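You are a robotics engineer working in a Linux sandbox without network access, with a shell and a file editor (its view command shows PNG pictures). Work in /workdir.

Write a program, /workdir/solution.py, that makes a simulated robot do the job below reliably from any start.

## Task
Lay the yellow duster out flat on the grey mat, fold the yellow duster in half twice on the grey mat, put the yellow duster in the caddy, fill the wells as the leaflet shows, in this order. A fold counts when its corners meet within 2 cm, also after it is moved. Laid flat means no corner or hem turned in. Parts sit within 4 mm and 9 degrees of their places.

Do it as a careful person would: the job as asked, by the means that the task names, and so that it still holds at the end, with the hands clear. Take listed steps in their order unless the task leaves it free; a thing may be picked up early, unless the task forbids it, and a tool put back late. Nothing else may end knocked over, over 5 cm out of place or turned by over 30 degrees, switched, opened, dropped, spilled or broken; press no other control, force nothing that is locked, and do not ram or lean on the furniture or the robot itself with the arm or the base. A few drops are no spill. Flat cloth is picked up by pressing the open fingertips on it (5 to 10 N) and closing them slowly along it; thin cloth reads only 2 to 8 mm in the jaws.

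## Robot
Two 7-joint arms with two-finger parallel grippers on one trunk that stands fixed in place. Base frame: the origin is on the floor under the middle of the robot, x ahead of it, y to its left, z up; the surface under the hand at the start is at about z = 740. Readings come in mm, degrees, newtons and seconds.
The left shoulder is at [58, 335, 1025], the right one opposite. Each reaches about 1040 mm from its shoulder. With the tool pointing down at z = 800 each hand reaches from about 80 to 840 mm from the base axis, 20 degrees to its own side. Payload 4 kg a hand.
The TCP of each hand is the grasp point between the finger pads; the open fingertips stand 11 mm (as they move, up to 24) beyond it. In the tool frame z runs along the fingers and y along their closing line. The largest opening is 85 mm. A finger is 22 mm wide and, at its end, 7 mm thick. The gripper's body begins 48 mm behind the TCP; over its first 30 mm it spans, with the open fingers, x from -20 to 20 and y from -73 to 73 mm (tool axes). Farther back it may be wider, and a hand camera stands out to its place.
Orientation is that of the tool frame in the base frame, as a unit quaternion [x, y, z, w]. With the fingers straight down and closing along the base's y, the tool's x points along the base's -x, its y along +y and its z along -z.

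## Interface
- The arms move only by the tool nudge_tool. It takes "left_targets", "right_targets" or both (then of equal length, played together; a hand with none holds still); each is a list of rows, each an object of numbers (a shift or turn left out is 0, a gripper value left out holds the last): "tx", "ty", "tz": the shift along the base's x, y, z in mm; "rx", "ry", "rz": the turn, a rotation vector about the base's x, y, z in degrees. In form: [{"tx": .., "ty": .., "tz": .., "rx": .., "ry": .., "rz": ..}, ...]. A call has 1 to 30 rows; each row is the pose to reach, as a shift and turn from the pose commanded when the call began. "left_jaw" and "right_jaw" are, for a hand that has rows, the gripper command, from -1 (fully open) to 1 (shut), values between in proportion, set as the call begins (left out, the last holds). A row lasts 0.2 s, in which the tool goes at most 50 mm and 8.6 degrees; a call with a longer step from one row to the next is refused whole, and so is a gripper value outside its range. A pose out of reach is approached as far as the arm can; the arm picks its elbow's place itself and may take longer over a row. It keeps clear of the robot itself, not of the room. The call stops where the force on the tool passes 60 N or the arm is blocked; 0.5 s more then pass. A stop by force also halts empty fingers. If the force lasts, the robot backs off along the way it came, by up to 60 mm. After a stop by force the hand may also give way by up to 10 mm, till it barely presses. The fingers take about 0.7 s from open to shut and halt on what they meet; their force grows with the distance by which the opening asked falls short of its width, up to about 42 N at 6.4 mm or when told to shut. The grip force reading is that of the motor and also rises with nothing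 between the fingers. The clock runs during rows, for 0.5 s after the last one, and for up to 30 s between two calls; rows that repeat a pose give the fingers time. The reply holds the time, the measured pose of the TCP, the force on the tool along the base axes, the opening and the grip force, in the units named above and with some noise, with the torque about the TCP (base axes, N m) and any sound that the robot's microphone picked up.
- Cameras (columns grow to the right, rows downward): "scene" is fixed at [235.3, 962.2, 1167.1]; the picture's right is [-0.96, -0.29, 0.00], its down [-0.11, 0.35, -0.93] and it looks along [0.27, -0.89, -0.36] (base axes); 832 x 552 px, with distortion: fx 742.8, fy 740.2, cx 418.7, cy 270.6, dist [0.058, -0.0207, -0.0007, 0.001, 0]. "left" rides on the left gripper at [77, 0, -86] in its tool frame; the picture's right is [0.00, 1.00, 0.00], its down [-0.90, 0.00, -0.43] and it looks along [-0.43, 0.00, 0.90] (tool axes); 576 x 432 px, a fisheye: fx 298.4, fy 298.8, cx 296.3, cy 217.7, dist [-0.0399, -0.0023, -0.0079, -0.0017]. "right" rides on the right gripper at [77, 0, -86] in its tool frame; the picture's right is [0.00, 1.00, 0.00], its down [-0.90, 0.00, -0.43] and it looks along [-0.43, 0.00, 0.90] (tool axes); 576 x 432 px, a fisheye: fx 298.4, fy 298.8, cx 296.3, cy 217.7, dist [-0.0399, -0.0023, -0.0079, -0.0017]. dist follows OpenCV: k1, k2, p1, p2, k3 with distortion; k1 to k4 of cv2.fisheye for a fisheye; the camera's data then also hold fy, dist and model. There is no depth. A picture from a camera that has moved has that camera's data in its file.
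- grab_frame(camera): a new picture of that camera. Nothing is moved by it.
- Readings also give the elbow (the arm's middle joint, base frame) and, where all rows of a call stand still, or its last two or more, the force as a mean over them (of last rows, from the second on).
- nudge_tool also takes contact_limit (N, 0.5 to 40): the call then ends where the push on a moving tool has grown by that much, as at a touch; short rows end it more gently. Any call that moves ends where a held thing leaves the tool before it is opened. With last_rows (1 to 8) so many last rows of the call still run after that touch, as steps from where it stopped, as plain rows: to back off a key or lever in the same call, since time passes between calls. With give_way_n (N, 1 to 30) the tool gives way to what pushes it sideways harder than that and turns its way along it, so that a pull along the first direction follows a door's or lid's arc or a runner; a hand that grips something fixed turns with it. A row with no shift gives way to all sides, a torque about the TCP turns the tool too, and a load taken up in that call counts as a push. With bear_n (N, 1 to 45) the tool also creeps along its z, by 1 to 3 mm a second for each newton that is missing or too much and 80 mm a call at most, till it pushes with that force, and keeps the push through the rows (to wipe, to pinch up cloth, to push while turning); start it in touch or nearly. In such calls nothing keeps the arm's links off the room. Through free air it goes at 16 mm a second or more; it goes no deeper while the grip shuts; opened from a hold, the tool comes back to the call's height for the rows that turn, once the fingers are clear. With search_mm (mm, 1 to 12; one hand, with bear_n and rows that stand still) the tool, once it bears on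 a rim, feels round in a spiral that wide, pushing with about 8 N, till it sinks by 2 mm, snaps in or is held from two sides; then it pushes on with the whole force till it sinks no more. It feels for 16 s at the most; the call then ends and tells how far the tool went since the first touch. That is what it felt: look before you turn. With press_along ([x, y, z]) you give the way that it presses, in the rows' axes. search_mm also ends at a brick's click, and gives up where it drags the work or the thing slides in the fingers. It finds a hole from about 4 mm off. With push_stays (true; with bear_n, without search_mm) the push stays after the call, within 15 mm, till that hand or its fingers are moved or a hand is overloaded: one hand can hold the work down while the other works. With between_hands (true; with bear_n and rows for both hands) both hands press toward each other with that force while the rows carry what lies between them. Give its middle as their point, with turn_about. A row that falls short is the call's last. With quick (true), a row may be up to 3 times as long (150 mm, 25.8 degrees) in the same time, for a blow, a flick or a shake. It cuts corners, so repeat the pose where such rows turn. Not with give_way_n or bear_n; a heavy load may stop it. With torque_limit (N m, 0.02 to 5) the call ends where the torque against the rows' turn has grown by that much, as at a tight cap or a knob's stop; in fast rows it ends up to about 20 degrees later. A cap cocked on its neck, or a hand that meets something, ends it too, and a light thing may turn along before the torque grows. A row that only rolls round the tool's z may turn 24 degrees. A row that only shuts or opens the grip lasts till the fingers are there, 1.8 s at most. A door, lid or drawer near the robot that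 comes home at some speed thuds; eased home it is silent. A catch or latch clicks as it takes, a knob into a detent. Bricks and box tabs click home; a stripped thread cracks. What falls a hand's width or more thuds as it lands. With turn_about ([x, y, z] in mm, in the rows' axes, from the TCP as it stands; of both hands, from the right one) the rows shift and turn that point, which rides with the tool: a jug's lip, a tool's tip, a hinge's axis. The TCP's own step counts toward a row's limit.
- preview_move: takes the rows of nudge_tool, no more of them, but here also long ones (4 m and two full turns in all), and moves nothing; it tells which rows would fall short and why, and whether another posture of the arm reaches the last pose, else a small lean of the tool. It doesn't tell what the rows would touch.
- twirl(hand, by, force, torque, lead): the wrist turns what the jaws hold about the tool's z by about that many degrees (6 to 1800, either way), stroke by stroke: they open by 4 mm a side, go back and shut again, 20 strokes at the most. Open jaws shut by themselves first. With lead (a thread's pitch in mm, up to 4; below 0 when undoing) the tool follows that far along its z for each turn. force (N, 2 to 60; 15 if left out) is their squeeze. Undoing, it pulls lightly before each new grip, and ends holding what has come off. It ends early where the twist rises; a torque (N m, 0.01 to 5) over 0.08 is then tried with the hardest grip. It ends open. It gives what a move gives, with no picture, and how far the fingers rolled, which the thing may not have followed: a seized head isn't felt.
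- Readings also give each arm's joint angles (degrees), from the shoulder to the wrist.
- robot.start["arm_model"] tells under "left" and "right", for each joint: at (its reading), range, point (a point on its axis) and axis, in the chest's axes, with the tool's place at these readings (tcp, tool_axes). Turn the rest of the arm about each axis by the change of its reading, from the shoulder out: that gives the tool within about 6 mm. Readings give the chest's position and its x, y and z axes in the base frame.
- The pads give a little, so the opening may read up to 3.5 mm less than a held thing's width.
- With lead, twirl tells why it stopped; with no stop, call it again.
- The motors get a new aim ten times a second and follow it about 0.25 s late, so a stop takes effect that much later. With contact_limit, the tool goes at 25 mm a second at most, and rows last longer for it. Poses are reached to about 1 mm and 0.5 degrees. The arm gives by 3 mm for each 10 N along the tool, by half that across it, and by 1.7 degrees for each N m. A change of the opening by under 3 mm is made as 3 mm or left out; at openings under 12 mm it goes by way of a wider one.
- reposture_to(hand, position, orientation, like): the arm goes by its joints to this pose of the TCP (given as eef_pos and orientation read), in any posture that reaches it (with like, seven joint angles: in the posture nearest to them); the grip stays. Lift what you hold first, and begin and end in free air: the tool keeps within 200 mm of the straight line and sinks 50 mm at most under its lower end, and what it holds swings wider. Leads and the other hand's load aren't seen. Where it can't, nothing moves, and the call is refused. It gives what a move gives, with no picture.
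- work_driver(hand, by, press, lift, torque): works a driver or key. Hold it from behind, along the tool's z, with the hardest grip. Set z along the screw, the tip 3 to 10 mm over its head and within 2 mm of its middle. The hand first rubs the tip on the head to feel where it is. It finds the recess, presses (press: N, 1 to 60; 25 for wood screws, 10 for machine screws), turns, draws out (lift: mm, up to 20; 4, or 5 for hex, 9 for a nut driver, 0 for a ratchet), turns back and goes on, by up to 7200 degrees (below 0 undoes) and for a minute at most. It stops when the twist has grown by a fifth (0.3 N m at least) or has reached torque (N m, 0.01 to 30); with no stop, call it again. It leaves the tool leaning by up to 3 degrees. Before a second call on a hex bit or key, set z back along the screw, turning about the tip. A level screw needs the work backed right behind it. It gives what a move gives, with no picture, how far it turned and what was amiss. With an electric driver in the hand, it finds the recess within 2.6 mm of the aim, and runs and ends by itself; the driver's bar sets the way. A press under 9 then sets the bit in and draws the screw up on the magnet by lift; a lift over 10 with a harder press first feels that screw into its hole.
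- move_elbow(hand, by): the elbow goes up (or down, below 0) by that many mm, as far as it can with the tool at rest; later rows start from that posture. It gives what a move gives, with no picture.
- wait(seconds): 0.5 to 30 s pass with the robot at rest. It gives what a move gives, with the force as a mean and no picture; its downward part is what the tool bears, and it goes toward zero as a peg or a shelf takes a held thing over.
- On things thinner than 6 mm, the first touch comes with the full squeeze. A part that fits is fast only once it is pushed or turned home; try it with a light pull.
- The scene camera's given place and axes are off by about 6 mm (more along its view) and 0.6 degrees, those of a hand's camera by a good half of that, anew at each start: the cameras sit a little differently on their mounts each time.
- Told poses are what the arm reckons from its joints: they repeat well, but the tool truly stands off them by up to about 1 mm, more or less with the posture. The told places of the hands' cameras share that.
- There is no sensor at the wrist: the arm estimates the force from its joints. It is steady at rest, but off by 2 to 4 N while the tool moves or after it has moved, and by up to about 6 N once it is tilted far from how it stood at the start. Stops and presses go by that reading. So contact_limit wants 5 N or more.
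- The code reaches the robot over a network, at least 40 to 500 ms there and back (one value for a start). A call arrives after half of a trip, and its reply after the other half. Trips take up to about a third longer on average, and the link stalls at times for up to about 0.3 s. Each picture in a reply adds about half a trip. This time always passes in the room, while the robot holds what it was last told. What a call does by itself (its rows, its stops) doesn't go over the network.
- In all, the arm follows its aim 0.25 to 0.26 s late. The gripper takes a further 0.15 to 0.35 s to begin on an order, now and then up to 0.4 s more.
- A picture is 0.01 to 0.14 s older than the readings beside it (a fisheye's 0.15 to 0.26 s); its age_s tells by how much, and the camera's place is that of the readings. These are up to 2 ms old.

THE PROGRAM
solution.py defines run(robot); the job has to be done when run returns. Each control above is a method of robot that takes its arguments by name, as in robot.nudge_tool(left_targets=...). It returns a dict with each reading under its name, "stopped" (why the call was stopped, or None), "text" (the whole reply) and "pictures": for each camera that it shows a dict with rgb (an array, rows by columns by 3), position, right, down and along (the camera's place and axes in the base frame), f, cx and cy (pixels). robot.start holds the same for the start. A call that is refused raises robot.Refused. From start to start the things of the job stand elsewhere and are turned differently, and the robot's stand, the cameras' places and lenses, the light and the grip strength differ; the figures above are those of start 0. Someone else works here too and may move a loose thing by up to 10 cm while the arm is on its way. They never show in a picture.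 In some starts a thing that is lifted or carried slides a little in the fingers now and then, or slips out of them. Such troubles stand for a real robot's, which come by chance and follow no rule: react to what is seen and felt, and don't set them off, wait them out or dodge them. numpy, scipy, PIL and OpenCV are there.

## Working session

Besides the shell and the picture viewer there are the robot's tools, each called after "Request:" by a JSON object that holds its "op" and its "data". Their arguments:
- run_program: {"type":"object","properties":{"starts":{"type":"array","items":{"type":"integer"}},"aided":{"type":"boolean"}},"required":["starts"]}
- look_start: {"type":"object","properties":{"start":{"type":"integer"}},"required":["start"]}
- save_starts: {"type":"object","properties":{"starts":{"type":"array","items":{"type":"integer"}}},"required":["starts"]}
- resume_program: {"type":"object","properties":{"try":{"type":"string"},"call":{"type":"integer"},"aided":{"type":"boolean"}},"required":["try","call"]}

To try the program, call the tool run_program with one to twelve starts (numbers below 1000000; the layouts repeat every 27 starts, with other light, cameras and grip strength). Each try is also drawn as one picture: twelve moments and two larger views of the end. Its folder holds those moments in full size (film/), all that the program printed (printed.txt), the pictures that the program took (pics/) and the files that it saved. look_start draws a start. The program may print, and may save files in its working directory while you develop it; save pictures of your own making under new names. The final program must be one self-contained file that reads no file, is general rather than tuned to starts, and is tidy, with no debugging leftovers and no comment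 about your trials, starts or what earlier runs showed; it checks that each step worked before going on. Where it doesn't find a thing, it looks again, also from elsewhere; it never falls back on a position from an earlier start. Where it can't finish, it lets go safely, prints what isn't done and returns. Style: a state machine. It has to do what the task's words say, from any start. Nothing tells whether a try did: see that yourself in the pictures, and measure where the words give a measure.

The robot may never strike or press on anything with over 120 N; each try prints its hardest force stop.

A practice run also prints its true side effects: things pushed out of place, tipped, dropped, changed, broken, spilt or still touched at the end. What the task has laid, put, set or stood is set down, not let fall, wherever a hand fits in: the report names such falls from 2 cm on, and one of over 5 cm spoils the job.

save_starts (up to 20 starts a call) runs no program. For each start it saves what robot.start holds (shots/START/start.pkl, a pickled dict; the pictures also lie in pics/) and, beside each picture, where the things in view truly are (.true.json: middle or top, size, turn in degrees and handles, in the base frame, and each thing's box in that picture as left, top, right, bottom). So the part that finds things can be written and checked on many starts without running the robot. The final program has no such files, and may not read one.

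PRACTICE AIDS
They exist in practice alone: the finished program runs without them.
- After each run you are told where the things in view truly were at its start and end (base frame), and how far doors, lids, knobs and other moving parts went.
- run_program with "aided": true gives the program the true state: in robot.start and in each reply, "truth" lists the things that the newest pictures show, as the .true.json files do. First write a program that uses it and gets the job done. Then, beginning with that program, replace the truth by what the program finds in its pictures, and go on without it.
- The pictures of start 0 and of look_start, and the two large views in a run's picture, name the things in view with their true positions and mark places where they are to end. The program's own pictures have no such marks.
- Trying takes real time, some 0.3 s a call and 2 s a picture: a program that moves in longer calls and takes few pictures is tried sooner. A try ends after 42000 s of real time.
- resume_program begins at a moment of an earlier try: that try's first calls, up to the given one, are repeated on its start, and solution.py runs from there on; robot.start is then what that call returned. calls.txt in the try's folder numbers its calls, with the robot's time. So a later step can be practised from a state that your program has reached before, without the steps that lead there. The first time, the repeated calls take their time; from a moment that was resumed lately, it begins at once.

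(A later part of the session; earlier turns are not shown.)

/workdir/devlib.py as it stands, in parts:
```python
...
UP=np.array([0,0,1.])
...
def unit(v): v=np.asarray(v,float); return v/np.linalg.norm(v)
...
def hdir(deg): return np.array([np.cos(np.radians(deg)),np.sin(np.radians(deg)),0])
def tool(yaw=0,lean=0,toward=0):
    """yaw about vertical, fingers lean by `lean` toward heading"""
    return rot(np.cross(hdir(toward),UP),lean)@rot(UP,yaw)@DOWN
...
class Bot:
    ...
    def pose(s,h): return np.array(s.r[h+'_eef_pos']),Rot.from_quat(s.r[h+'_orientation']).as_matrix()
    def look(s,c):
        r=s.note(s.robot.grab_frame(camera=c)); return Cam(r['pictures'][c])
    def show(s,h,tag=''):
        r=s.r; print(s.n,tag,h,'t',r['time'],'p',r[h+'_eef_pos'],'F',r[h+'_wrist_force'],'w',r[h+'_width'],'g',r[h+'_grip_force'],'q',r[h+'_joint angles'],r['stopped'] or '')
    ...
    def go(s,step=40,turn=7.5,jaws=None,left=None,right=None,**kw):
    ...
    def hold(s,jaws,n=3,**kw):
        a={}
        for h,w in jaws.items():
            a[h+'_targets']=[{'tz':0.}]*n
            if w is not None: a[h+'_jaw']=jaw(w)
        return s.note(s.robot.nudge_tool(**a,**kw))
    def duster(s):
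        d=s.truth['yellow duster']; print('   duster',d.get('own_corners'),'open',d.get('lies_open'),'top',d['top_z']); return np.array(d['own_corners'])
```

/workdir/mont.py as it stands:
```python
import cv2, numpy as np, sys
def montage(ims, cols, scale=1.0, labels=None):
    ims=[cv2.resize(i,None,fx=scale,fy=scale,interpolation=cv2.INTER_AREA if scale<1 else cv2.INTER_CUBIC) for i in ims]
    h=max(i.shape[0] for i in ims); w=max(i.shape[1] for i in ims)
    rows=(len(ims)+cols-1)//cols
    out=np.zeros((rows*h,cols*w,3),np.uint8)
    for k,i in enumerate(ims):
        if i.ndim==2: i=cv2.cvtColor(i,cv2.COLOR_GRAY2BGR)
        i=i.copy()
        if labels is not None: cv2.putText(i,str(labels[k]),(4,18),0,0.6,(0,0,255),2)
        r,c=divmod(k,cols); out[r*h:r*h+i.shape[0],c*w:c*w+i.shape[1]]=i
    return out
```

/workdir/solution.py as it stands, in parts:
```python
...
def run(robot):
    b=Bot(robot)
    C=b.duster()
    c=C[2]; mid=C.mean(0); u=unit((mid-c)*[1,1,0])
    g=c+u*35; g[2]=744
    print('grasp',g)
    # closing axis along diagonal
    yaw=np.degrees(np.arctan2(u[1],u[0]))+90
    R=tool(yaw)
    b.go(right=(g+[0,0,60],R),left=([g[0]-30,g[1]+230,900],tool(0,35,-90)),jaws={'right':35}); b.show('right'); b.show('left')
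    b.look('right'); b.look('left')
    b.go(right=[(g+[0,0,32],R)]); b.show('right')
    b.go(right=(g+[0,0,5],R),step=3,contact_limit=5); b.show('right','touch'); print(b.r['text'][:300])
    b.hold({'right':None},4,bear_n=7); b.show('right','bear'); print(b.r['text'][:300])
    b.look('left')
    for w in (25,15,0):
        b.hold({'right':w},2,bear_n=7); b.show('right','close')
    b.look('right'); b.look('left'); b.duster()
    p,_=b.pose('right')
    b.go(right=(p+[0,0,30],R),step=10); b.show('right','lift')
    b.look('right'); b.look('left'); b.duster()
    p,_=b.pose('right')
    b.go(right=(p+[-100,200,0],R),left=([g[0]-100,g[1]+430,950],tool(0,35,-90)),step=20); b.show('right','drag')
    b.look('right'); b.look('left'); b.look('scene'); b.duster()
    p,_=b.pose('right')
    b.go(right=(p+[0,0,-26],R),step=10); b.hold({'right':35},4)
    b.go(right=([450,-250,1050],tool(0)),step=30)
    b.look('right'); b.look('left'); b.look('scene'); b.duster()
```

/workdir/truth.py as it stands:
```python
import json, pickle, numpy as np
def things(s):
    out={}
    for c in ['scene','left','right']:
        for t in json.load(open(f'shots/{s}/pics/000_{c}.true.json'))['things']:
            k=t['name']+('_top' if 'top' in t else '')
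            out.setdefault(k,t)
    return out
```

```bash
cd /workdir; cat >> devlib.py <<'E'
class Arm:
    def __init__(s,start,h):
        m=start['arm_model'][h]; o=np.array(start['chest position'])
        s.q0=np.array(m['at']); s.lim=np.array(m['range']); s.pt=np.array(m['point'])+o
        s.ax=np.array([unit(a) for a in m['axis']]); s.p0=np.array(m['tcp'])+o; s.R0=np.array(m['tool_axes']).T
    def fk(s,q):
        R=np.eye(3); t=np.zeros(3); P=[]; A=[]
        Rs=Rot.from_rotvec(s.ax*np.radians(q-s.q0)[:,None]).as_matrix()
        for i in range(7):
            P.append(R@s.pt[i]+t); A.append(R@s.ax[i])
            t=t+R@(s.pt[i]-Rs[i]@s.pt[i]); R=R@Rs[i]
        return R@s.p0+t,R@s.R0,np.array(P),np.array(A)
E
python3 -c "
from devlib import *
np.set_printoptions(precision=2,suppress=True,linewidth=150)
st=pickle.load(open('shots/0/start.pkl','rb'))
for h in ['left','right']:
    a=Arm(st,h); p,R,P,A=a.fk(np.zeros(7)); print(h,p);print(R);print(np.c_[P,A])
a=Arm(st,'right'); print(a.fk(np.array([-33.7, 90.9, -112.0, 88.9, 91.6, 111.8, 175.2]))[:3])
a=Arm(st,'left'); print(a.fk(np.array([5.7, 52.4, -47.5, 74.7, 13.2, 44.9, 139.1]))[:3])
for s in range(0,27,3):
    st=pickle.load(open(f'shots/{s}/start.pkl','rb')); print(st['left_joint angles'],st['left_orientation'],st['right_joint angles'],st['right_orientation'], st['left']['f'],st['left']['cx'],st['left']['dist'])
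"
```

```text
left [  59.98  328.66 2069.48]
[[-1.  0.  0.]
 [-0. -1.  0.]
 [ 0.  0.  1.]]
[[  60.1   330.    896.5     0.      0.     -1.  ]
 [  60.09  335.42 1024.9     0.      1.      0.  ]
 [  60.14  341.76 1235.25   -0.     -0.      1.  ]
 [  60.11  335.3  1445.65   -0.      1.     -0.  ]
 [  60.11  328.95 1654.08    0.     -0.      1.  ]
 [  60.15  328.8  1759.98   -0.      1.     -0.  ]
 [  60.06  328.64 1927.38    0.      0.      1.  ]]
right [  60.06 -328.59 2069.4 ]
[[-1.  0.  0.]
 [-0. -1. -0.]
 [ 0. -0.  1.]]
[[  60.1  -330.    896.5     0.      0.      1.  ]
 [  60.08 -335.4  1024.9    -0.      1.      0.  ]
 [  60.1  -341.71 1235.31   -0.     -0.     -1.  ]
 [  60.11 -335.36 1445.64    0.      1.     -0.  ]
 [  60.05 -328.97 1654.07   -0.     -0.     -1.  ]
 [  60.09 -328.78 1759.9    -0.      1.     -0.  ]
 [  60.04 -328.6  1927.4    -0.      0.     -1.  ]]
(array([ 570.39, -338.72,  838.1 ]), array([[-0.64, -0.76,  0.  ],
       [-0.76,  0.64,  0.  ],
       [-0.  , -0.  , -1.  ]]), array([[  60.1 , -330.  ,  896.5 ],
       [  57.08, -334.48, 1024.9 ],
       [ 228.62, -456.45, 1021.57],
       [ 402.35, -575.16, 1024.14],
       [ 512.7 , -419.38, 1108.03],
       [ 569.21, -339.11, 1147.6 ],
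       [ 569.78, -338.83,  980.1 ]]))
(array([ 553.4 , -105.41,  915.25]), array([[-1.  , -0.  , -0.  ],
       [ 0.  ,  0.85, -0.53],
       [ 0.  , -0.53, -0.85]]), array([[  60.1 ,  330.  ,  896.5 ],
       [  60.63,  335.4 , 1024.9 ],
       [ 227.12,  325.14, 1153.2 ],
       [ 389.66,  304.54, 1285.37],
       [ 497.49,  140.51, 1215.01],
       [ 553.82,   59.1 , 1177.41],
       [ 553.62,  -29.95, 1035.66]]))Traceback (most recent call last):
  File "<string>", line 10, in <module>
    st=pickle.load(open(f'shots/{s}/start.pkl','rb')); print(st['left_joint angles'],st['left_orientation'],st['right_joint angles'],st['right_orientation'], st['left']['f'],st['left']['cx'],st['left']['dist'])
                                                                                                                                                              ~~^^^^^^^^
KeyError: 'left'
```

```bash
cd /workdir; python3 -c "
from mont import *
import glob
fs=sorted(glob.glob('runs/004_start0/pics/00[1-9]*.png'))+sorted(glob.glob('runs/003_start0/pics/00[1-9]*.png'))
cv2.imwrite('v/a.png',montage([cv2.imread(f) for f in fs],2,1.3,fs))"
```

```text
(no output)
```

View /workdir/v/a.png

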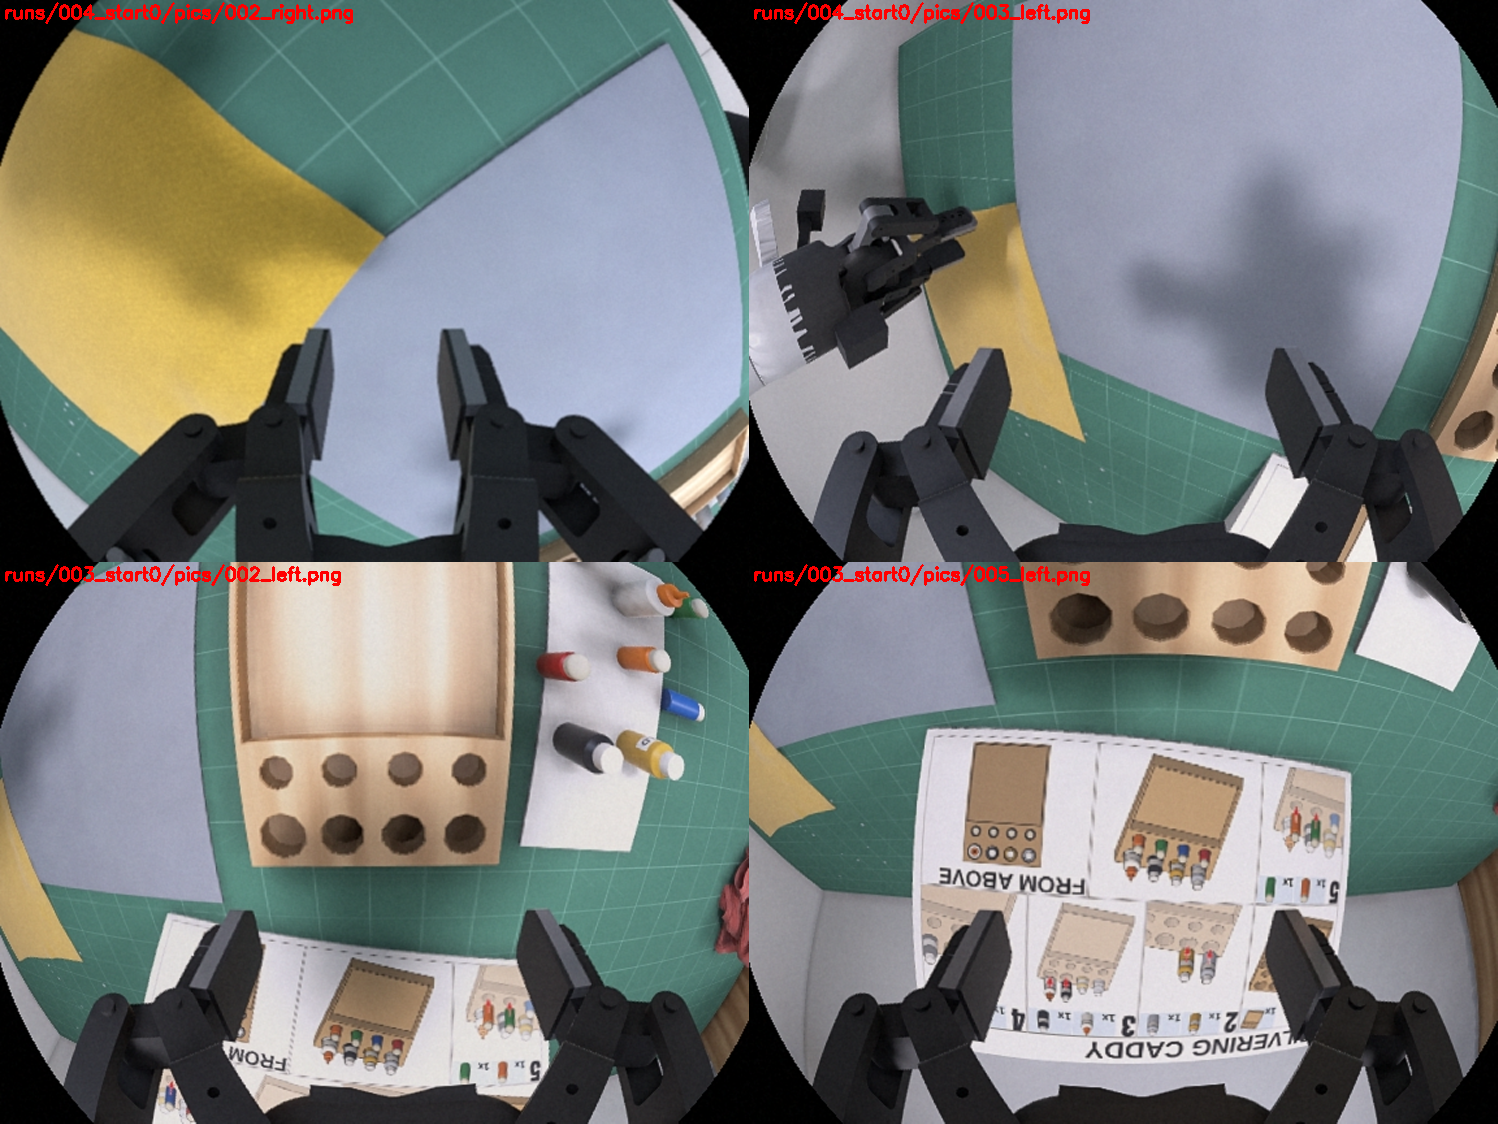

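```bash
cd /workdir; sed -i 's/u\[0\]))+90/u[0]))-90/' solution.py; cat > pics.py <<'E'
import sys,glob
from mont import *
run=sys.argv[1]; d=glob.glob(f'runs/{run}*')[0]
lo=int(sys.argv[2]) if len(sys.argv)>2 else 1; hi=int(sys.argv[3]) if len(sys.argv)>3 else 9999
cols=int(sys.argv[4]) if len(sys.argv)>4 else 4; sc=float(sys.argv[5]) if len(sys.argv)>5 else 0.8
cam=sys.argv[6] if len(sys.argv)>6 else ''
fs=[f for f in sorted(glob.glob(d+'/pics/*.png')) if lo<=int(f.split('/')[-1].split('_')[0])<=hi and cam in f.split('/')[-1]]
ims=[cv2.imread(f) for f in fs]
ims=[cv2.resize(i,(576,382),interpolation=cv2.INTER_AREA) if i.shape[1]>576 and cam!='scene' else i for i in ims]
cv2.imwrite('v/a.png',montage(ims,cols,sc,[f.split('/')[-1][:-4] for f in fs])); print(len(fs))
E
```

```text
(no output)
```

Request:
{"op": "run_program", "data": {"starts": [0], "aided": true}}

```text
start 0: the program ran to its end; ended at 28 s after 25 calls; force stops 0; side effects: none; picture: runs/005_start0/film.png
truly, at the start (base frame, mm): yellow duster middle [739.0, -464.0, 741.0], its own corners [[927.0, -582.0, 741.0], [858.0, -287.0, 742.0], [561.0, -350.0, 744.0], [630.0, -644.0, 738.0]], 100% lying open; grey mat top [545.0, -170.0, 744.0], turned -91.0 degrees; caddy top [466.0, 158.0, 746.0], turned -89.0 degrees; caddy middle [515.0, 158.0, 755.0], turned -89.0 degrees; silver paint bottle middle [384.0, 324.0, 783.0], turned 54.0 degrees; gold paint bottle middle [563.0, 388.0, 783.0], turned -92.0 degrees; black paint bottle middle [565.0, 322.0, 783.0], turned 179.0 degrees; white glue bottle middle [426.0, 380.0, 792.0], turned -155.0 degrees; red paint dauber middle [505.0, 299.0, 776.0], turned -138.0 degrees; blue paint dauber middle [513.0, 457.0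, 751.0], turned 176.0 degrees; green paint dauber middle [411.0, 445.0, 770.0], turned -172.0 degrees; orange paint dauber middle [483.0, 378.0, 776.0], turned -108.0 degrees; grey mat middle [545.0, -170.0, 742.0], turned -91.0 degrees; bottle board middle [523.0, 361.0, 743.0], turned -93.0 degrees
truly, at the end (base frame, mm): yellow duster middle [739.0, -464.0, 741.0], its own corners [[927.0, -582.0, 741.0], [858.0, -287.0, 742.0], [564.0, -351.0, 744.0], [630.0, -644.0, 738.0]], 100% lying open; grey mat top [545.0, -170.0, 744.0], turned -91.0 degrees; caddy top [466.0, 158.0, 746.0], turned -89.0 degrees; caddy middle [515.0, 158.0, 755.0], turned -89.0 degrees; silver paint bottle middle [384.0, 324.0, 783.0], turned 54.0 degrees; gold paint bottle middle [563.0, 388.0, 783.0], turned -92.0 degrees; black paint bottle middle [565.0, 322.0, 783.0], turned 179.0 degrees; white glue bottle middle [426.0, 380.0, 792.0], turned -155.0 degrees; red paint dauber middle [505.0, 299.0, 776.0], turned -138.0 degrees; blue paint dauber middle [513.0, 457.0, 751.0], turned 176.0 degrees; green paint dauber middle [411.0, 445.0, 770.0], turned -172.0 degrees; orange paint dauber middle [483.0, 378.0, 776.0], turned -108.0 degrees; grey mat middle [545.0, -170.0, 742.0], turned -91.0 degrees; bottle board middle [523.0, 361.0, 743.0], turned -93.0 degrees; caddy leaflet middle [871.0, 126.0, 873.0], turned -99.0 degrees
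509  744.        ]
1  right t 4.2 p [590.9, -369.0, 804.1] F [-0.6, 0.5, 0.7] w 34.8 g 0.1 q [-6.9, 45.2, -4.2, 86.5, 3.6, 48.4, 59.2] 
1  left t 4.2 p [560.2, -139.0, 899.5] F [-0.4, -1.0, 0.3] w 85.1 g 0.0 q [7.9, 56.4, -48.3, 72.1, 14.4, 42.0, 139.0] 
4  right t 5.6 p [590.5, -368.7, 776.2] F [1.3, -1.3, 0.7] w 34.8 g 0.1 q [-6.4, 47.6, -3.7, 87.9, 4.3, 44.4, 58.5] 
5 touch right t 7.2 p [590.2, -368.6, 768.5] F [1.3, 0.2, 1.4] w 34.8 g 0.3 q [-6.4, 48.3, -3.7, 88.1, 4.3, 43.6, 58.5] stopped in row 5 (right hand): the force on the tool changed by as much as was asked; the commanded pose now lies on the row's line, as far along as the tool got
time: 7.2
left_eef_pos: [560.3, -138.5, 899.9]
left_orientation: [0.002, 0.954, -0.3, 0.001]
left_wrist_force: [0.0, -1.1, 0.1]
left_torque: [0.03, 0.05, 0.06]
left_width: 85.1
left_grip_force: 0.0
left_joint angles: [7.8, 56.3, -48.3, 72.2, 14.4, 41.9, 139.0]
left_elbow: [405.1, 290.1, 1261.9]
righ
6 bear right t 8.6 p [590.4, -368.7, 768.2] F [-0.5, 0.0, 7.1] w 35.1 g 1.7 q [-6.6, 48.4, -3.9, 87.9, 4.3, 43.7, 58.7] 
time: 8.6
left_eef_pos: [560.3, -138.5, 900.1]
left_orientation: [0.002, 0.954, -0.3, 0.001]
left_wrist_force: [-0.1, -1.0, 0.2]
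left_mean force: [-0.09, -1.06, 0.13]
left_torque: [0.02, 0.03, 0.07]
left_width: 85.1
left_grip_force: 0.0
left_joint angles: [7.8, 56.3, -48.3, 72.2, 14.4, 41.9, 139.0]

8 close right t 10.3 p [588.9, -367.1, 768.8] F [-4.9, 0.9, 8.0] w 25.9 g 2.1 q [-6.8, 48.4, -4.2, 87.8, 4.1, 44.1, 58.9] 
9 close right t 11.8 p [590.4, -367.7, 768.4] F [-1.1, 1.8, 6.5] w 15.2 g 0.5 q [-6.5, 48.5, -4.0, 87.6, 4.3, 44.1, 58.8] 
10 close right t 13.3 p [590.1, -368.8, 766.1] F [-0.7, -0.5, 5.0] w 0.0 g 32.3 q [-6.7, 48.7, -4.0, 87.7, 4.3, 43.8, 58.9] 
   duster [[927.0, -582.0, 741.0], [858.0, -287.0, 742.0], [566.0, -351.0, 745.0], [630.0, -644.0, 738.0]] open 1.0 top 746.0
13 lift right t 15.0 p [590.2, -368.2, 794.0] F [-0.1, 0.2, -0.6] w 0.0 g 32.5 q [-6.3, 46.0, -3.8, 87.0, 4.4, 47.2, 58.1] 
   duster [[927.0, -582.0, 741.0], [858.0, -287.0, 742.0], [564.0, -351.0, 744.0], [630.0, -644.0, 738.0]] open 1.0 top 746.0
16 drag right t 18.6 p [489.9, -168.6, 793.8] F [1.3, -0.1, 0.3] w 0.0 g 32.6 q [18.4, 39.4, -3.1, 102.5, 3.3, 38.4, 34.0] 
   duster [[927.0, -582.0, 741.0], [858.0, -287.0, 742.0], [564.0, -351.0, 744.0], [630.0, -644.0, 738.0]] open 1.0 top 746.0
   duster [[927.0, -582.0, 741.0], [858.0, -287.0, 742.0], [564.0, -351.0, 744.0], [630.0, -644.0, 738.0]] open 1.0 top 746.0
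```

```bash
cd /workdir; python3 pics.py 005 1 16 4 0.85
```

```text
6
```

View /workdir/v/a.png

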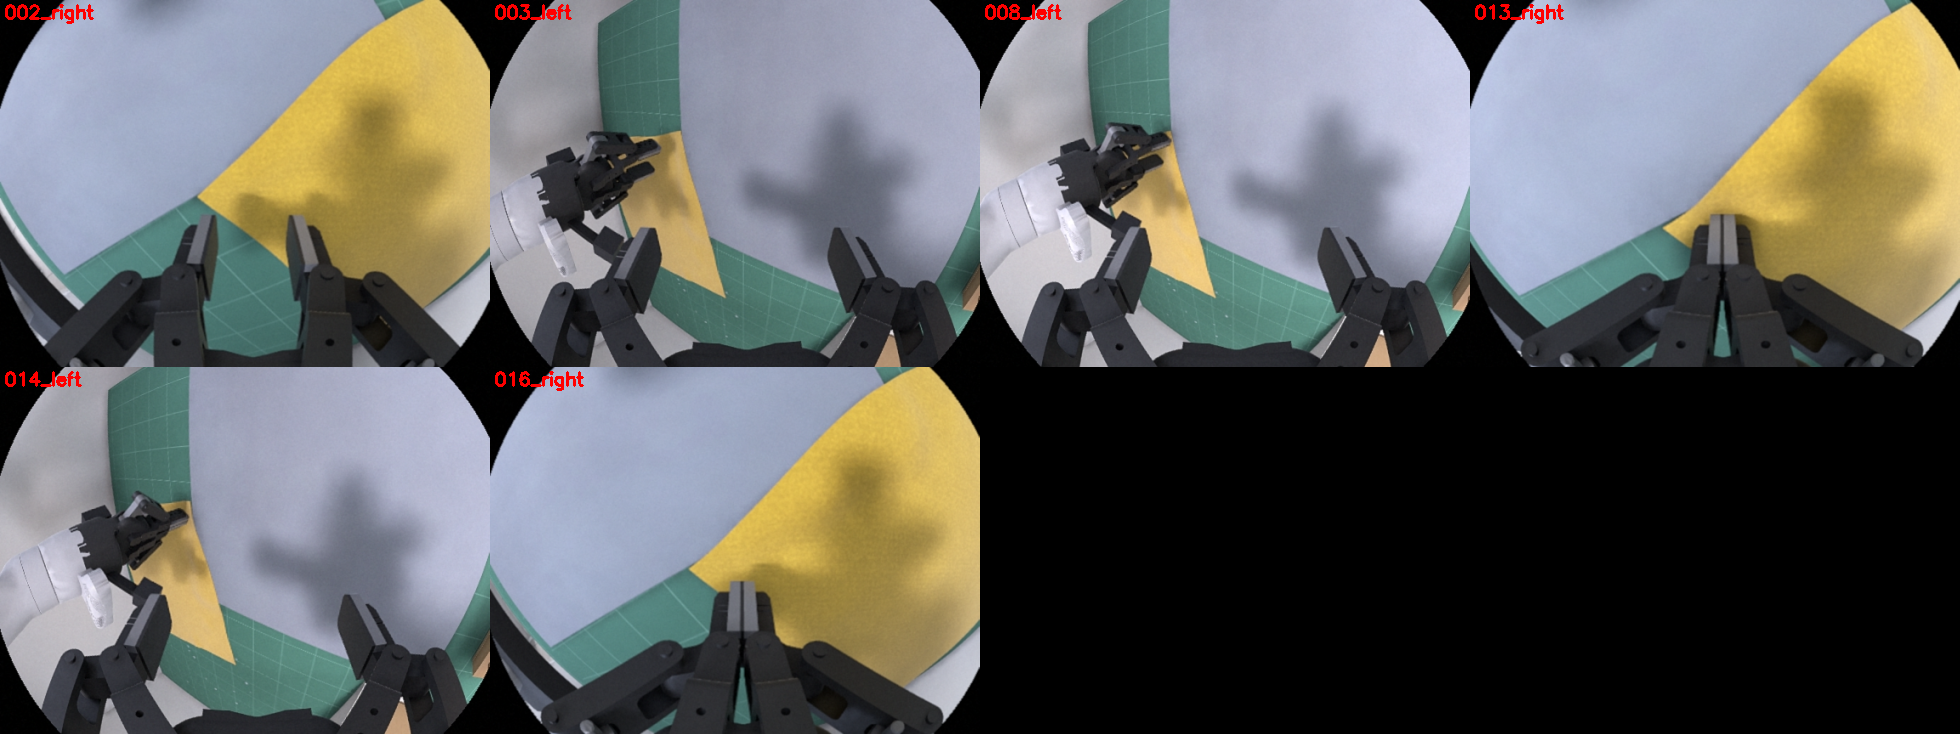

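```bash
cd /workdir; cat > solution.py <<'E'
import sys; sys.path.insert(0,'/workdir')
from devlib import *
def run(robot):
    b=Bot(robot)
    C=b.duster()
    ex=unit((C[1]-C[2])*[1,1,0]); ey=unit((C[3]-C[2])*[1,1,0])
    R=tool(np.degrees(np.arctan2(ex[1],ex[0]))-90)
    b.go(left=([560,-130,880],tool(0,45,-90)),right=([520,-400,950],R))
    tests=[(35,7,[0],0,90),(35,7,[25,15,0],1,90),(60,7,[0],2,90),(60,7,[45,30,15,0],3,90),(45,10,[0],4,90),(25,10,[0],5,90)]
    for w0,F,ws,k,_ in tests:
        g=C[2]+ex*70+ey*(70+25*k); g[2]=741
        print('TEST',w0,F,ws)
        b.go(right=[(g+[0,0,60],R),(g+[0,0,30],R)],jaws={'right':w0})
        b.go(right=(g+[0,0,10],R),step=3,contact_limit=5); b.show('right','touch')
        b.hold({'right':None},3,bear_n=F); b.show('right','bear')
        for w in ws:
            b.hold({'right':w},2,bear_n=F); b.show('right','close')
        b.look('right')
        p,_=b.pose('right')
        b.go(right=(p+[0,0,30],R),step=10); b.show('right','lift')
        b.look('right'); b.look('left'); b.duster()
        b.go(right=(p+[0,0,3],R),step=10); b.hold({'right':w0},3)
        b.go(right=(p+[0,0,50],R),step=20)
        b.look('right'); C=b.duster()
E
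```

```text
(no output)
```

Request:
{"op": "run_program", "data": {"starts": [0], "aided": true}}

```text
start 0: the program ran to its end; ended at 102 s after 78 calls; force stops 0; side effects: none; picture: runs/006_start0/film.png
truly, at the start (base frame, mm): yellow duster middle [739.0, -464.0, 741.0], its own corners [[927.0, -582.0, 741.0], [858.0, -287.0, 742.0], [561.0, -350.0, 744.0], [630.0, -644.0, 738.0]], 100% lying open; grey mat top [545.0, -170.0, 744.0], turned -91.0 degrees; caddy top [466.0, 158.0, 746.0], turned -89.0 degrees; caddy middle [515.0, 158.0, 755.0], turned -89.0 degrees; silver paint bottle middle [384.0, 324.0, 783.0], turned 54.0 degrees; gold paint bottle middle [563.0, 388.0, 783.0], turned -92.0 degrees; black paint bottle middle [565.0, 322.0, 783.0], turned 179.0 degrees; white glue bottle middle [426.0, 380.0, 792.0], turned -155.0 degrees; red paint dauber middle [505.0, 299.0, 776.0], turned -138.0 degrees; blue paint dauber middle [513.0, 457.0, 751.0], turned 176.0 degrees; green paint dauber middle [411.0, 445.0, 770.0], turned -172.0 degrees; orange paint dauber middle [483.0, 378.0, 776.0], turned -108.0 degrees; grey mat middle [545.0, -170.0, 742.0], turned -91.0 degrees; bottle board middle [523.0, 361.0, 743.0], turned -93.0 degrees
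truly, at the end (base frame, mm): yellow duster middle [707.0, -463.0, 749.0], its own corners [[837.0, -568.0, 741.0], [809.0, -341.0, 742.0], [595.0, -347.0, 746.0], [646.0, -597.0, 741.0]], 53% lying open; grey mat top [545.0, -170.0, 744.0], turned -91.0 degrees; caddy top [466.0, 158.0, 746.0], turned -89.0 degrees; caddy middle [515.0, 158.0, 755.0], turned -89.0 degrees; silver paint bottle middle [384.0, 324.0, 783.0], turned 54.0 degrees; gold paint bottle middle [563.0, 388.0, 783.0], turned -92.0 degrees; black paint bottle middle [565.0, 322.0, 783.0], turned 179.0 degrees; white glue bottle middle [426.0, 380.0, 792.0], turned -155.0 degrees; red paint dauber middle [505.0, 299.0, 776.0], turned -138.0 degrees; blue paint dauber middle [513.0, 457.0, 751.0], turned 176.0 degrees; green paint dauber middle [411.0, 445.0, 770.0], turned -172.0 degrees; orange paint dauber middle [483.0, 378.0, 776.0], turned -108.0 degrees; grey mat middle [545.0, -170.0, 742.0], turned -91.0 degrees; caddy leaflet middle [871.0, 126.0, 873.0], turned -99.0 degrees
 p [701.6, -459.8, 765.3] F [-1.5, 0.2, 7.6] w 13.7 g 2.0 q [-17.0, 63.6, -14.6, 54.3, 15.1, 63.3, 105.8] 
46 close right t 64.4 p [701.9, -459.1, 765.2] F [-1.5, -0.6, 6.3] w 1.5 g 41.4 q [-17.2, 63.8, -14.8, 53.9, 14.9, 63.6, 106.0] 
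48 lift right t 65.9 p [701.1, -458.1, 791.8] F [0.0, -1.2, 0.5] w 1.5 g 42.3 q [-17.1, 61.9, -15.1, 52.9, 14.4, 66.8, 105.8] 
   duster [[876.0, -537.0, 741.0], [809.0, -332.0, 742.0], [599.0, -345.0, 746.0], [617.0, -587.0, 741.0]] open 0.61 top 812.0
   duster [[877.0, -538.0, 741.0], [809.0, -333.0, 742.0], [597.0, -344.0, 747.0], [619.0, -599.0, 741.0]] open 0.64 top 786.0
TEST 45 10 [0]
56 touch right t 74.8 p [705.3, -495.5, 763.2] F [-0.1, -0.1, 2.1] w 44.8 g 0.2 q [-19.8, 66.0, -15.1, 49.3, 15.0, 66.3, 109.4] stopped in row 5 (right hand): the force on the tool changed by as much as was asked; the commanded pose now lies on the row's line, as far along as the tool got
57 bear right t 76.1 p [705.2, -495.5, 763.1] F [-0.8, 0.2, 8.3] w 44.8 g 0.7 q [-19.8, 65.9, -15.1, 49.6, 15.1, 66.0, 109.3] 
58 close right t 79.2 p [705.2, -496.5, 765.1] F [-1.7, -0.4, 9.5] w 1.9 g 42.2 q [-19.9, 65.5, -15.0, 50.1, 15.2, 65.6, 109.2] 
60 lift right t 80.8 p [704.4, -494.8, 788.4] F [-0.3, 0.1, 1.0] w 1.9 g 41.8 q [-19.8, 64.3, -15.4, 48.2, 14.8, 69.4, 109.6] 
   duster [[845.0, -555.0, 741.0], [809.0, -339.0, 742.0], [596.0, -349.0, 745.0], [625.0, -581.0, 741.0]] open 0.54 top 815.0
   duster [[849.0, -558.0, 741.0], [809.0, -340.0, 741.0], [595.0, -348.0, 745.0], [624.0, -585.0, 741.0]] open 0.56 top 796.0
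TEST 25 10 [0]
68 touch right t 88.6 p [708.4, -523.8, 765.6] F [-1.1, -0.8, 2.1] w 24.4 g 0.2 q [-21.4, 67.5, -15.0, 45.1, 15.3, 68.9, 111.6] stopped in row 4 (right hand): the force on the tool changed by as much as was asked; the commanded pose now lies on the row's line, as far along as the tool got
69 bear right t 89.9 p [708.9, -523.8, 765.3] F [-3.0, -0.2, 9.3] w 24.8 g 1.4 q [-21.3, 67.6, -14.9, 44.9, 15.4, 69.0, 111.4] 
70 close right t 95.7 p [709.2, -524.8, 765.5] F [-2.9, -1.3, 10.6] w 3.0 g 8.2 q [-21.3, 67.4, -14.8, 45.3, 15.5, 68.5, 111.4] 
72 lift right t 97.2 p [708.1, -523.5, 789.3] F [1.7, 0.6, 0.0] w 3.0 g 8.1 q [-22.0, 65.9, -15.8, 44.3, 14.7, 71.4, 112.6] 
   duster [[834.0, -569.0, 741.0], [809.0, -340.0, 742.0], [595.0, -347.0, 746.0], [649.0, -593.0, 741.0]] open 0.52 top 802.0
   duster [[837.0, -568.0, 741.0], [809.0, -341.0, 742.0], [595.0, -347.0, 746.0], [646.0, -597.0, 741.0]] open 0.53 top 782.0
```

```bash
cd /workdir; cut -c1-110 runs/006_start0/printed.txt | head -50; python3 pics.py 006 1 54 4 0.85
```

```text
   duster [[927.0, -582.0, 741.0], [858.0, -287.0, 742.0], [561.0, -350.0, 744.0], [630.0, -644.0, 738.0]] ope
TEST 35 7 [0]
3 touch right t 8.1 p [644.9, -404.7, 764.2] F [0.1, 0.8, 2.4] w 35.1 g 0.4 q [-14.1, 55.7, -13.4, 73.2, 14.0,
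4 bear right t 9.4 p [645.0, -404.7, 764.1] F [-1.9, 0.6, 7.7] w 35.5 g 0.5 q [-14.1, 55.7, -13.4, 73.2, 14.1,
5 close right t 11.8 p [646.4, -404.3, 765.2] F [-0.6, 0.7, 7.7] w 1.5 g 33.8 q [-14.1, 55.4, -13.3, 73.6, 14.
7 lift right t 13.3 p [644.7, -403.7, 792.3] F [0.5, 0.5, 0.1] w 1.5 g 34.0 q [-14.2, 53.6, -14.0, 71.9, 13.6,
   duster [[917.0, -566.0, 741.0], [823.0, -278.0, 742.0], [582.0, -343.0, 746.0], [621.0, -633.0, 741.0]] ope
   duster [[917.0, -566.0, 741.0], [823.0, -278.0, 742.0], [575.0, -341.0, 746.0], [621.0, -635.0, 740.0]] ope
TEST 35 7 [25, 15, 0]
15 touch right t 21.2 p [666.1, -418.5, 764.3] F [0.5, 0.3, 1.4] w 35.5 g 0.2 q [-15.0, 58.4, -14.0, 66.9, 14.
16 bear right t 22.4 p [666.0, -418.6, 764.1] F [-0.9, 0.2, 6.8] w 35.5 g 0.4 q [-15.1, 58.4, -14.0, 67.0, 14.
17 close right t 24.1 p [665.3, -419.4, 765.2] F [-2.5, -0.2, 7.4] w 23.3 g 2.1 q [-15.1, 58.3, -14.0, 66.8, 1
18 close right t 25.6 p [665.6, -419.6, 765.5] F [-1.7, -0.6, 7.1] w 13.7 g 1.7 q [-14.8, 58.2, -13.8, 67.0, 1
19 close right t 31.4 p [666.1, -419.8, 765.7] F [-0.6, -1.1, 6.9] w 3.7 g 8.8 q [-14.9, 57.9, -13.8, 67.6, 14
21 lift right t 33.4 p [665.4, -419.2, 791.4] F [1.0, -0.3, -0.4] w 1.5 g 41.4 q [-15.2, 56.5, -14.6, 65.5, 14
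   duster [[907.0, -561.0, 741.0], [812.0, -286.0, 742.0], [587.0, -345.0, 747.0], [612.0, -616.0, 741.0]] ope
   duster [[907.0, -561.0, 741.0], [810.0, -282.0, 742.0], [598.0, -333.0, 746.0], [612.0, -619.0, 741.0]] ope
TEST 60 7 [0]
29 touch right t 41.7 p [694.1, -435.2, 759.8] F [0.1, -0.2, 2.8] w 60.7 g 0.3 q [-15.5, 62.7, -14.4, 57.6, 14
30 bear right t 42.9 p [694.0, -435.3, 759.7] F [-0.7, 0.7, 6.3] w 60.7 g 0.9 q [-15.5, 62.7, -14.4, 57.8, 14.
31 close right t 45.8 p [694.4, -436.1, 765.1] F [-1.8, 0.2, 7.7] w 1.9 g 41.7 q [-15.5, 62.2, -14.5, 57.6, 14
33 lift right t 47.3 p [693.9, -435.1, 790.6] F [-0.2, 0.4, -1.1] w 1.9 g 42.2 q [-15.6, 60.3, -14.9, 56.9, 14
   duster [[899.0, -548.0, 741.0], [807.0, -307.0, 742.0], [596.0, -344.0, 748.0], [610.0, -601.0, 741.0]] ope
   duster [[900.0, -548.0, 741.0], [807.0, -307.0, 742.0], [599.0, -332.0, 747.0], [610.0, -602.0, 741.0]] ope
TEST 60 7 [45, 30, 15, 0]
41 touch right t 55.7 p [701.3, -458.9, 760.2] F [-0.5, -0.2, 2.1] w 59.9 g 0.3 q [-17.2, 64.2, -14.7, 54.1, 1
42 bear right t 56.9 p [701.5, -458.9, 760.1] F [-2.2, 0.2, 7.3] w 60.3 g 1.4 q [-17.1, 64.2, -14.7, 54.0, 14.
43 close right t 59.1 p [702.1, -459.3, 762.9] F [-0.1, 1.1, 7.1] w 44.4 g 0.6 q [-17.0, 63.9, -14.6, 54.2, 15
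44 close right t 60.7 p [701.4, -459.9, 764.8] F [0.5, -0.9, 6.8] w 28.1 g 1.0 q [-17.0, 63.6, -14.6, 54.4, 15
45 close right t 62.6 p [701.6, -459.8, 765.3] F [-1.5, 0.2, 7.6] w 13.7 g 2.0 q [-17.0, 63.6, -14.6, 54.3, 15
46 close right t 64.4 p [701.9, -459.1, 765.2] F [-1.5, -0.6, 6.3] w 1.5 g 41.4 q [-17.2, 63.8, -14.8, 53.9, 1
48 lift right t 65.9 p [701.1, -458.1, 791.8] F [0.0, -1.2, 0.5] w 1.5 g 42.3 q [-17.1, 61.9, -15.1, 52.9, 14.
   duster [[876.0, -537.0, 741.0], [809.0, -332.0, 742.0], [599.0, -345.0, 746.0], [617.0, -587.0, 741.0]] ope
   duster [[877.0, -538.0, 741.0], [809.0, -333.0, 742.0], [597.0, -344.0, 747.0], [619.0, -599.0, 741.0]] ope
TEST 45 10 [0]
56 touch right t 74.8 p [705.3, -495.5, 763.2] F [-0.1, -0.1, 2.1] w 44.8 g 0.2 q [-19.8, 66.0, -15.1, 49.3, 1
57 bear right t 76.1 p [705.2, -495.5, 763.1] F [-0.8, 0.2, 8.3] w 44.8 g 0.7 q [-19.8, 65.9, -15.1, 49.6, 15.
58 close right t 79.2 p [705.2, -496.5, 765.1] F [-1.7, -0.4, 9.5] w 1.9 g 42.2 q [-19.9, 65.5, -15.0, 50.1, 1
60 lift right t 80.8 p [704.4, -494.8, 788.4] F [-0.3, 0.1, 1.0] w 1.9 g 41.8 q [-19.8, 64.3, -15.4, 48.2, 14.
   duster [[845.0, -555.0, 741.0], [809.0, -339.0, 742.0], [596.0, -349.0, 745.0], [625.0, -581.0, 741.0]] ope
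   duster [[849.0, -558.0, 741.0], [809.0, -340.0, 741.0], [595.0, -348.0, 745.0], [624.0, -585.0, 741.0]] ope
TEST 25 10 [0]
68 touch right t 88.6 p [708.4, -523.8, 765.6] F [-1.1, -0.8, 2.1] w 24.4 g 0.2 q [-21.4, 67.5, -15.0, 45.1, 1
69 bear right t 89.9 p [708.9, -523.8, 765.3] F [-3.0, -0.2, 9.3] w 24.8 g 1.4 q [-21.3, 67.6, -14.9, 44.9, 15
70 close right t 95.7 p [709.2, -524.8, 765.5] F [-2.9, -1.3, 10.6] w 3.0 g 8.2 q [-21.3, 67.4, -14.8, 45.3, 1
72 lift right t 97.2 p [708.1, -523.5, 789.3] F [1.7, 0.6, 0.0] w 3.0 g 8.1 q [-22.0, 65.9, -15.8, 44.3, 14.7,
   duster [[834.0, -569.0, 741.0], [809.0, -340.0, 742.0], [595.0, -347.0, 746.0], [649.0, -593.0, 741.0]] ope
   duster [[837.0, -568.0, 741.0], [809.0, -341.0, 742.0], [595.0, -347.0, 746.0], [646.0, -597.0, 741.0]] ope
12
```

View /workdir/v/a.png

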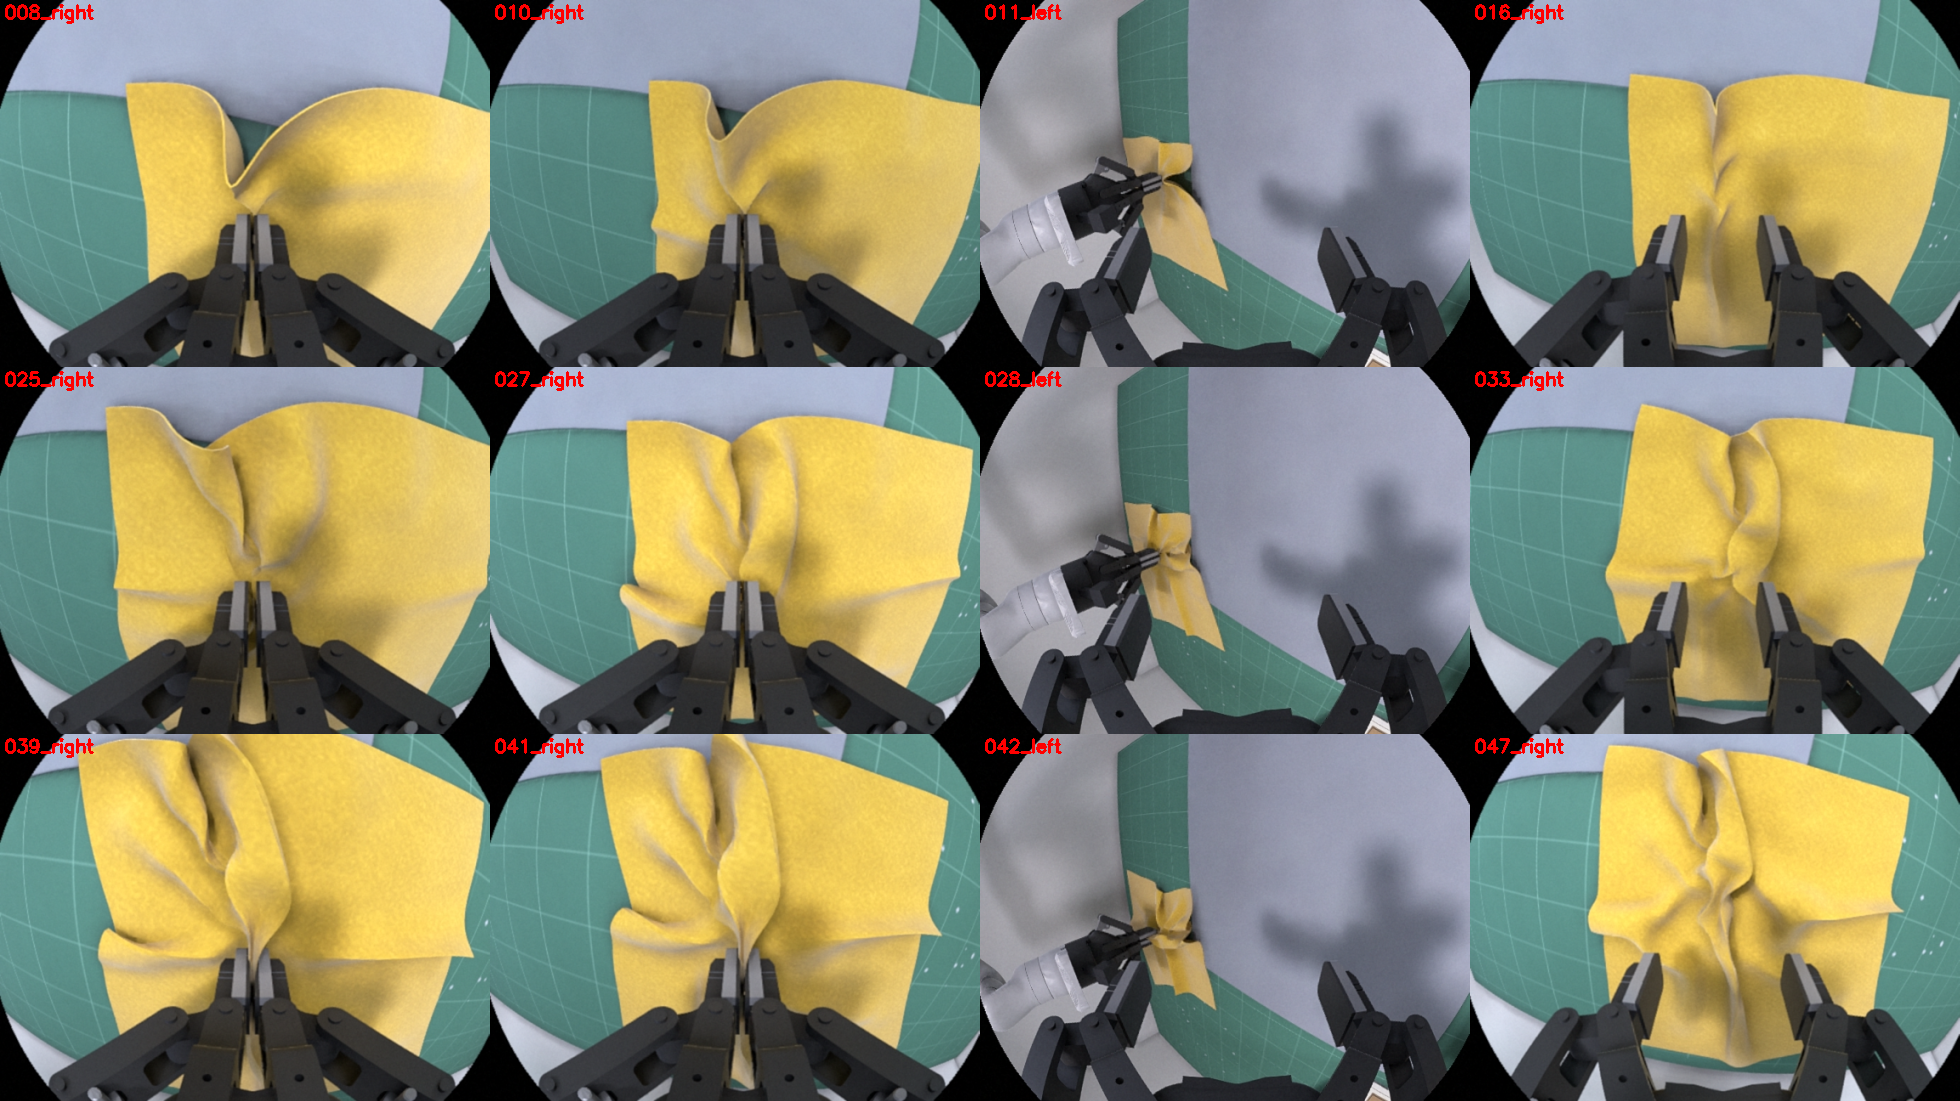

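```bash
cd /workdir; cat >> devlib.py <<'E'
    def ik(s,p,R,q,iters=40):
        q=np.array(q,float); mid=s.lim.mean(1); half=(s.lim[:,1]-s.lim[:,0])/2
        for _ in range(iters):
            p1,R1,P,A=s.fk(q)
            e=np.r_[(p-p1)/300,Rot.from_matrix(R@R1.T).as_rotvec()]
            J=np.c_[np.cross(A,p1-P)/300,A].T
            Ji=J.T@np.linalg.inv(J@J.T+1e-3*np.eye(6))
            n=np.linalg.svd(J)[2][-1]
            g=-((q-mid)/half)**3
            d=np.degrees(Ji@e)+n*(n@g)*20
            q=np.clip(q+d*min(1,20/max(1e-9,abs(d).max())),s.lim[:,0],s.lim[:,1])
        p1,R1,P,A=s.fk(q)
        return q,np.linalg.norm(p-p1)+5*np.degrees(Rot.from_matrix(R@R1.T).magnitude())
E
python3 - <<'E'
from devlib import *
from truth import *
np.set_printoptions(precision=0,suppress=True,linewidth=170)
def segd(a,b,c,d):
    t=np.linspace(0,1,12)[:,None]; A=a+(b-a)*t; B=c+(d-c)*t
    return np.linalg.norm(A[:,None]-B[None],axis=2).min()
for s in range(27):
    st=pickle.load(open(f'shots/{s}/start.pkl','rb')); T=things(s); C=np.array(T['yellow duster']['own_corners'])
    e=unit((C[1]-C[2])*[1,1,0]); th=np.degrees(np.arctan2(e[1],e[0])); n=np.cross(e,UP)
    out=[]
    for h,g,sh in (('right',C[1]-20*e+20*n,[60,-335,1025]),('left',C[2]+20*e+20*n,[60,335,1025])):
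        v=g-sh; head=np.degrees(np.arctan2(v[1],v[0]))
        want=th-45 if h=='right' else th+45
        res=[]
        for t in (th-45,th-22,th,th+45,th-90,th+90-180-45):
            for lean in range(0,65,5):
                w=g-331*(hdir(t)*np.sin(np.radians(lean))-UP*np.cos(np.radians(lean)))
                if np.linalg.norm(w-sh)<715: break
            res.append(lean)
        out.append((h,round(head),round(np.hypot(v[0],v[1])),res))
    print(s,round(th),out)
E
```

```text
0 12 [('right', 2, 783, [20, 15, 15, 25, 60, 60]), ('left', -53, 875, [35, 50, 60, 60, 35, 60])]
1 20 [('right', 16, 659, [0, 0, 0, 0, 0, 0]), ('left', -56, 691, [0, 0, 0, 0, 0, 0])]
2 23 [('right', 8, 667, [0, 0, 0, 0, 0, 0]), ('left', -58, 799, [20, 45, 60, 60, 15, 30])]
3 30 [('right', 13, 678, [0, 0, 0, 0, 0, 0]), ('left', -56, 774, [15, 35, 60, 60, 15, 20])]
4 -2 [('right', 5, 924, [60, 55, 40, 60, 60, 60]), ('left', -41, 872, [30, 35, 45, 60, 60, 60])]
5 11 [('right', 13, 728, [5, 5, 5, 5, 60, 60]), ('left', -51, 712, [0, 0, 0, 0, 0, 0])]
6 11 [('right', 1, 771, [15, 15, 15, 20, 60, 60]), ('left', -54, 872, [35, 50, 60, 60, 35, 60])]
7 14 [('right', 11, 740, [10, 5, 5, 10, 60, 60]), ('left', -52, 756, [10, 15, 25, 60, 10, 35])]
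8 22 [('right', 12, 847, [35, 25, 25, 60, 60, 60]), ('left', -45, 830, [25, 35, 60, 60, 25, 60])]
9 13 [('right', -2, 756, [10, 10, 10, 20, 60, 60]), ('left', -56, 899, [40, 60, 60, 60, 40, 60])]
10 36 [('right', 11, 666, [0, 0, 0, 0, 0, 0]), ('left', -58, 826, [35, 60, 60, 60, 20, 30])]
11 24 [('right', 4, 746, [10, 10, 10, 20, 25, 60]), ('left', -55, 887, [45, 60, 60, 60, 35, 60])]
12 8 [('right', 14, 722, [5, 5, 5, 5, 60, 60]), ('left', -50, 692, [0, 0, 0, 0, 0, 0])]
13 6 [('right', 8, 854, [50, 30, 25, 40, 60, 60]), ('left', -45, 822, [20, 25, 40, 60, 30, 60])]
14 11 [('right', 4, 875, [45, 35, 30, 60, 60, 60]), ('left', -47, 902, [40, 50, 60, 60, 50, 60])]
15 26 [('right', 15, 560, [0, 0, 0, 0, 0, 0]), ('left', -65, 715, [5, 5, 60, 60, 5, 5])]
16 10 [('right', 10, 809, [30, 20, 20, 30, 60, 60]), ('left', -47, 788, [15, 20, 30, 60, 20, 60])]
17 24 [('right', 0, 671, [0, 0, 0, 0, 0, 0]), ('left', -61, 885, [50, 60, 60, 60, 35, 60])]
18 22 [('right', 7, 779, [15, 15, 15, 30, 60, 60]), ('left', -52, 858, [35, 60, 60, 60, 30, 60])]
19 19 [('right', 11, 736, [5, 5, 5, 10, 60, 60]), ('left', -53, 779, [15, 20, 60, 60, 15, 40])]
20 27 [('right', 14, 736, [5, 5, 5, 10, 60, 60]), ('left', -52, 774, [15, 25, 60, 60, 15, 25])]
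21 14 [('right', 4, 851, [35, 25, 25, 60, 60, 60]), ('left', -49, 901, [40, 60, 60, 60, 45, 60])]
22 16 [('right', 3, 804, [20, 20, 20, 45, 60, 60]), ('left', -52, 894, [40, 60, 60, 60, 40, 60])]
23 5 [('right', 11, 707, [0, 0, 0, 0, 0, 0]), ('left', -52, 702, [0, 0, 0, 0, 0, 0])]
24 32 [('right', 18, 594, [0, 0, 0, 0, 0, 0]), ('left', -61, 715, [5, 5, 60, 60, 5, 5])]
25 38 [('right', 17, 706, [0, 0, 0, 0, 0, 0]), ('left', -53, 778, [20, 60, 60, 60, 15, 20])]
26 -3 [('right', 2, 840, [45, 30, 25, 35, 60, 60]), ('left', -47, 854, [25, 30, 45, 60, 45, 60])]
```

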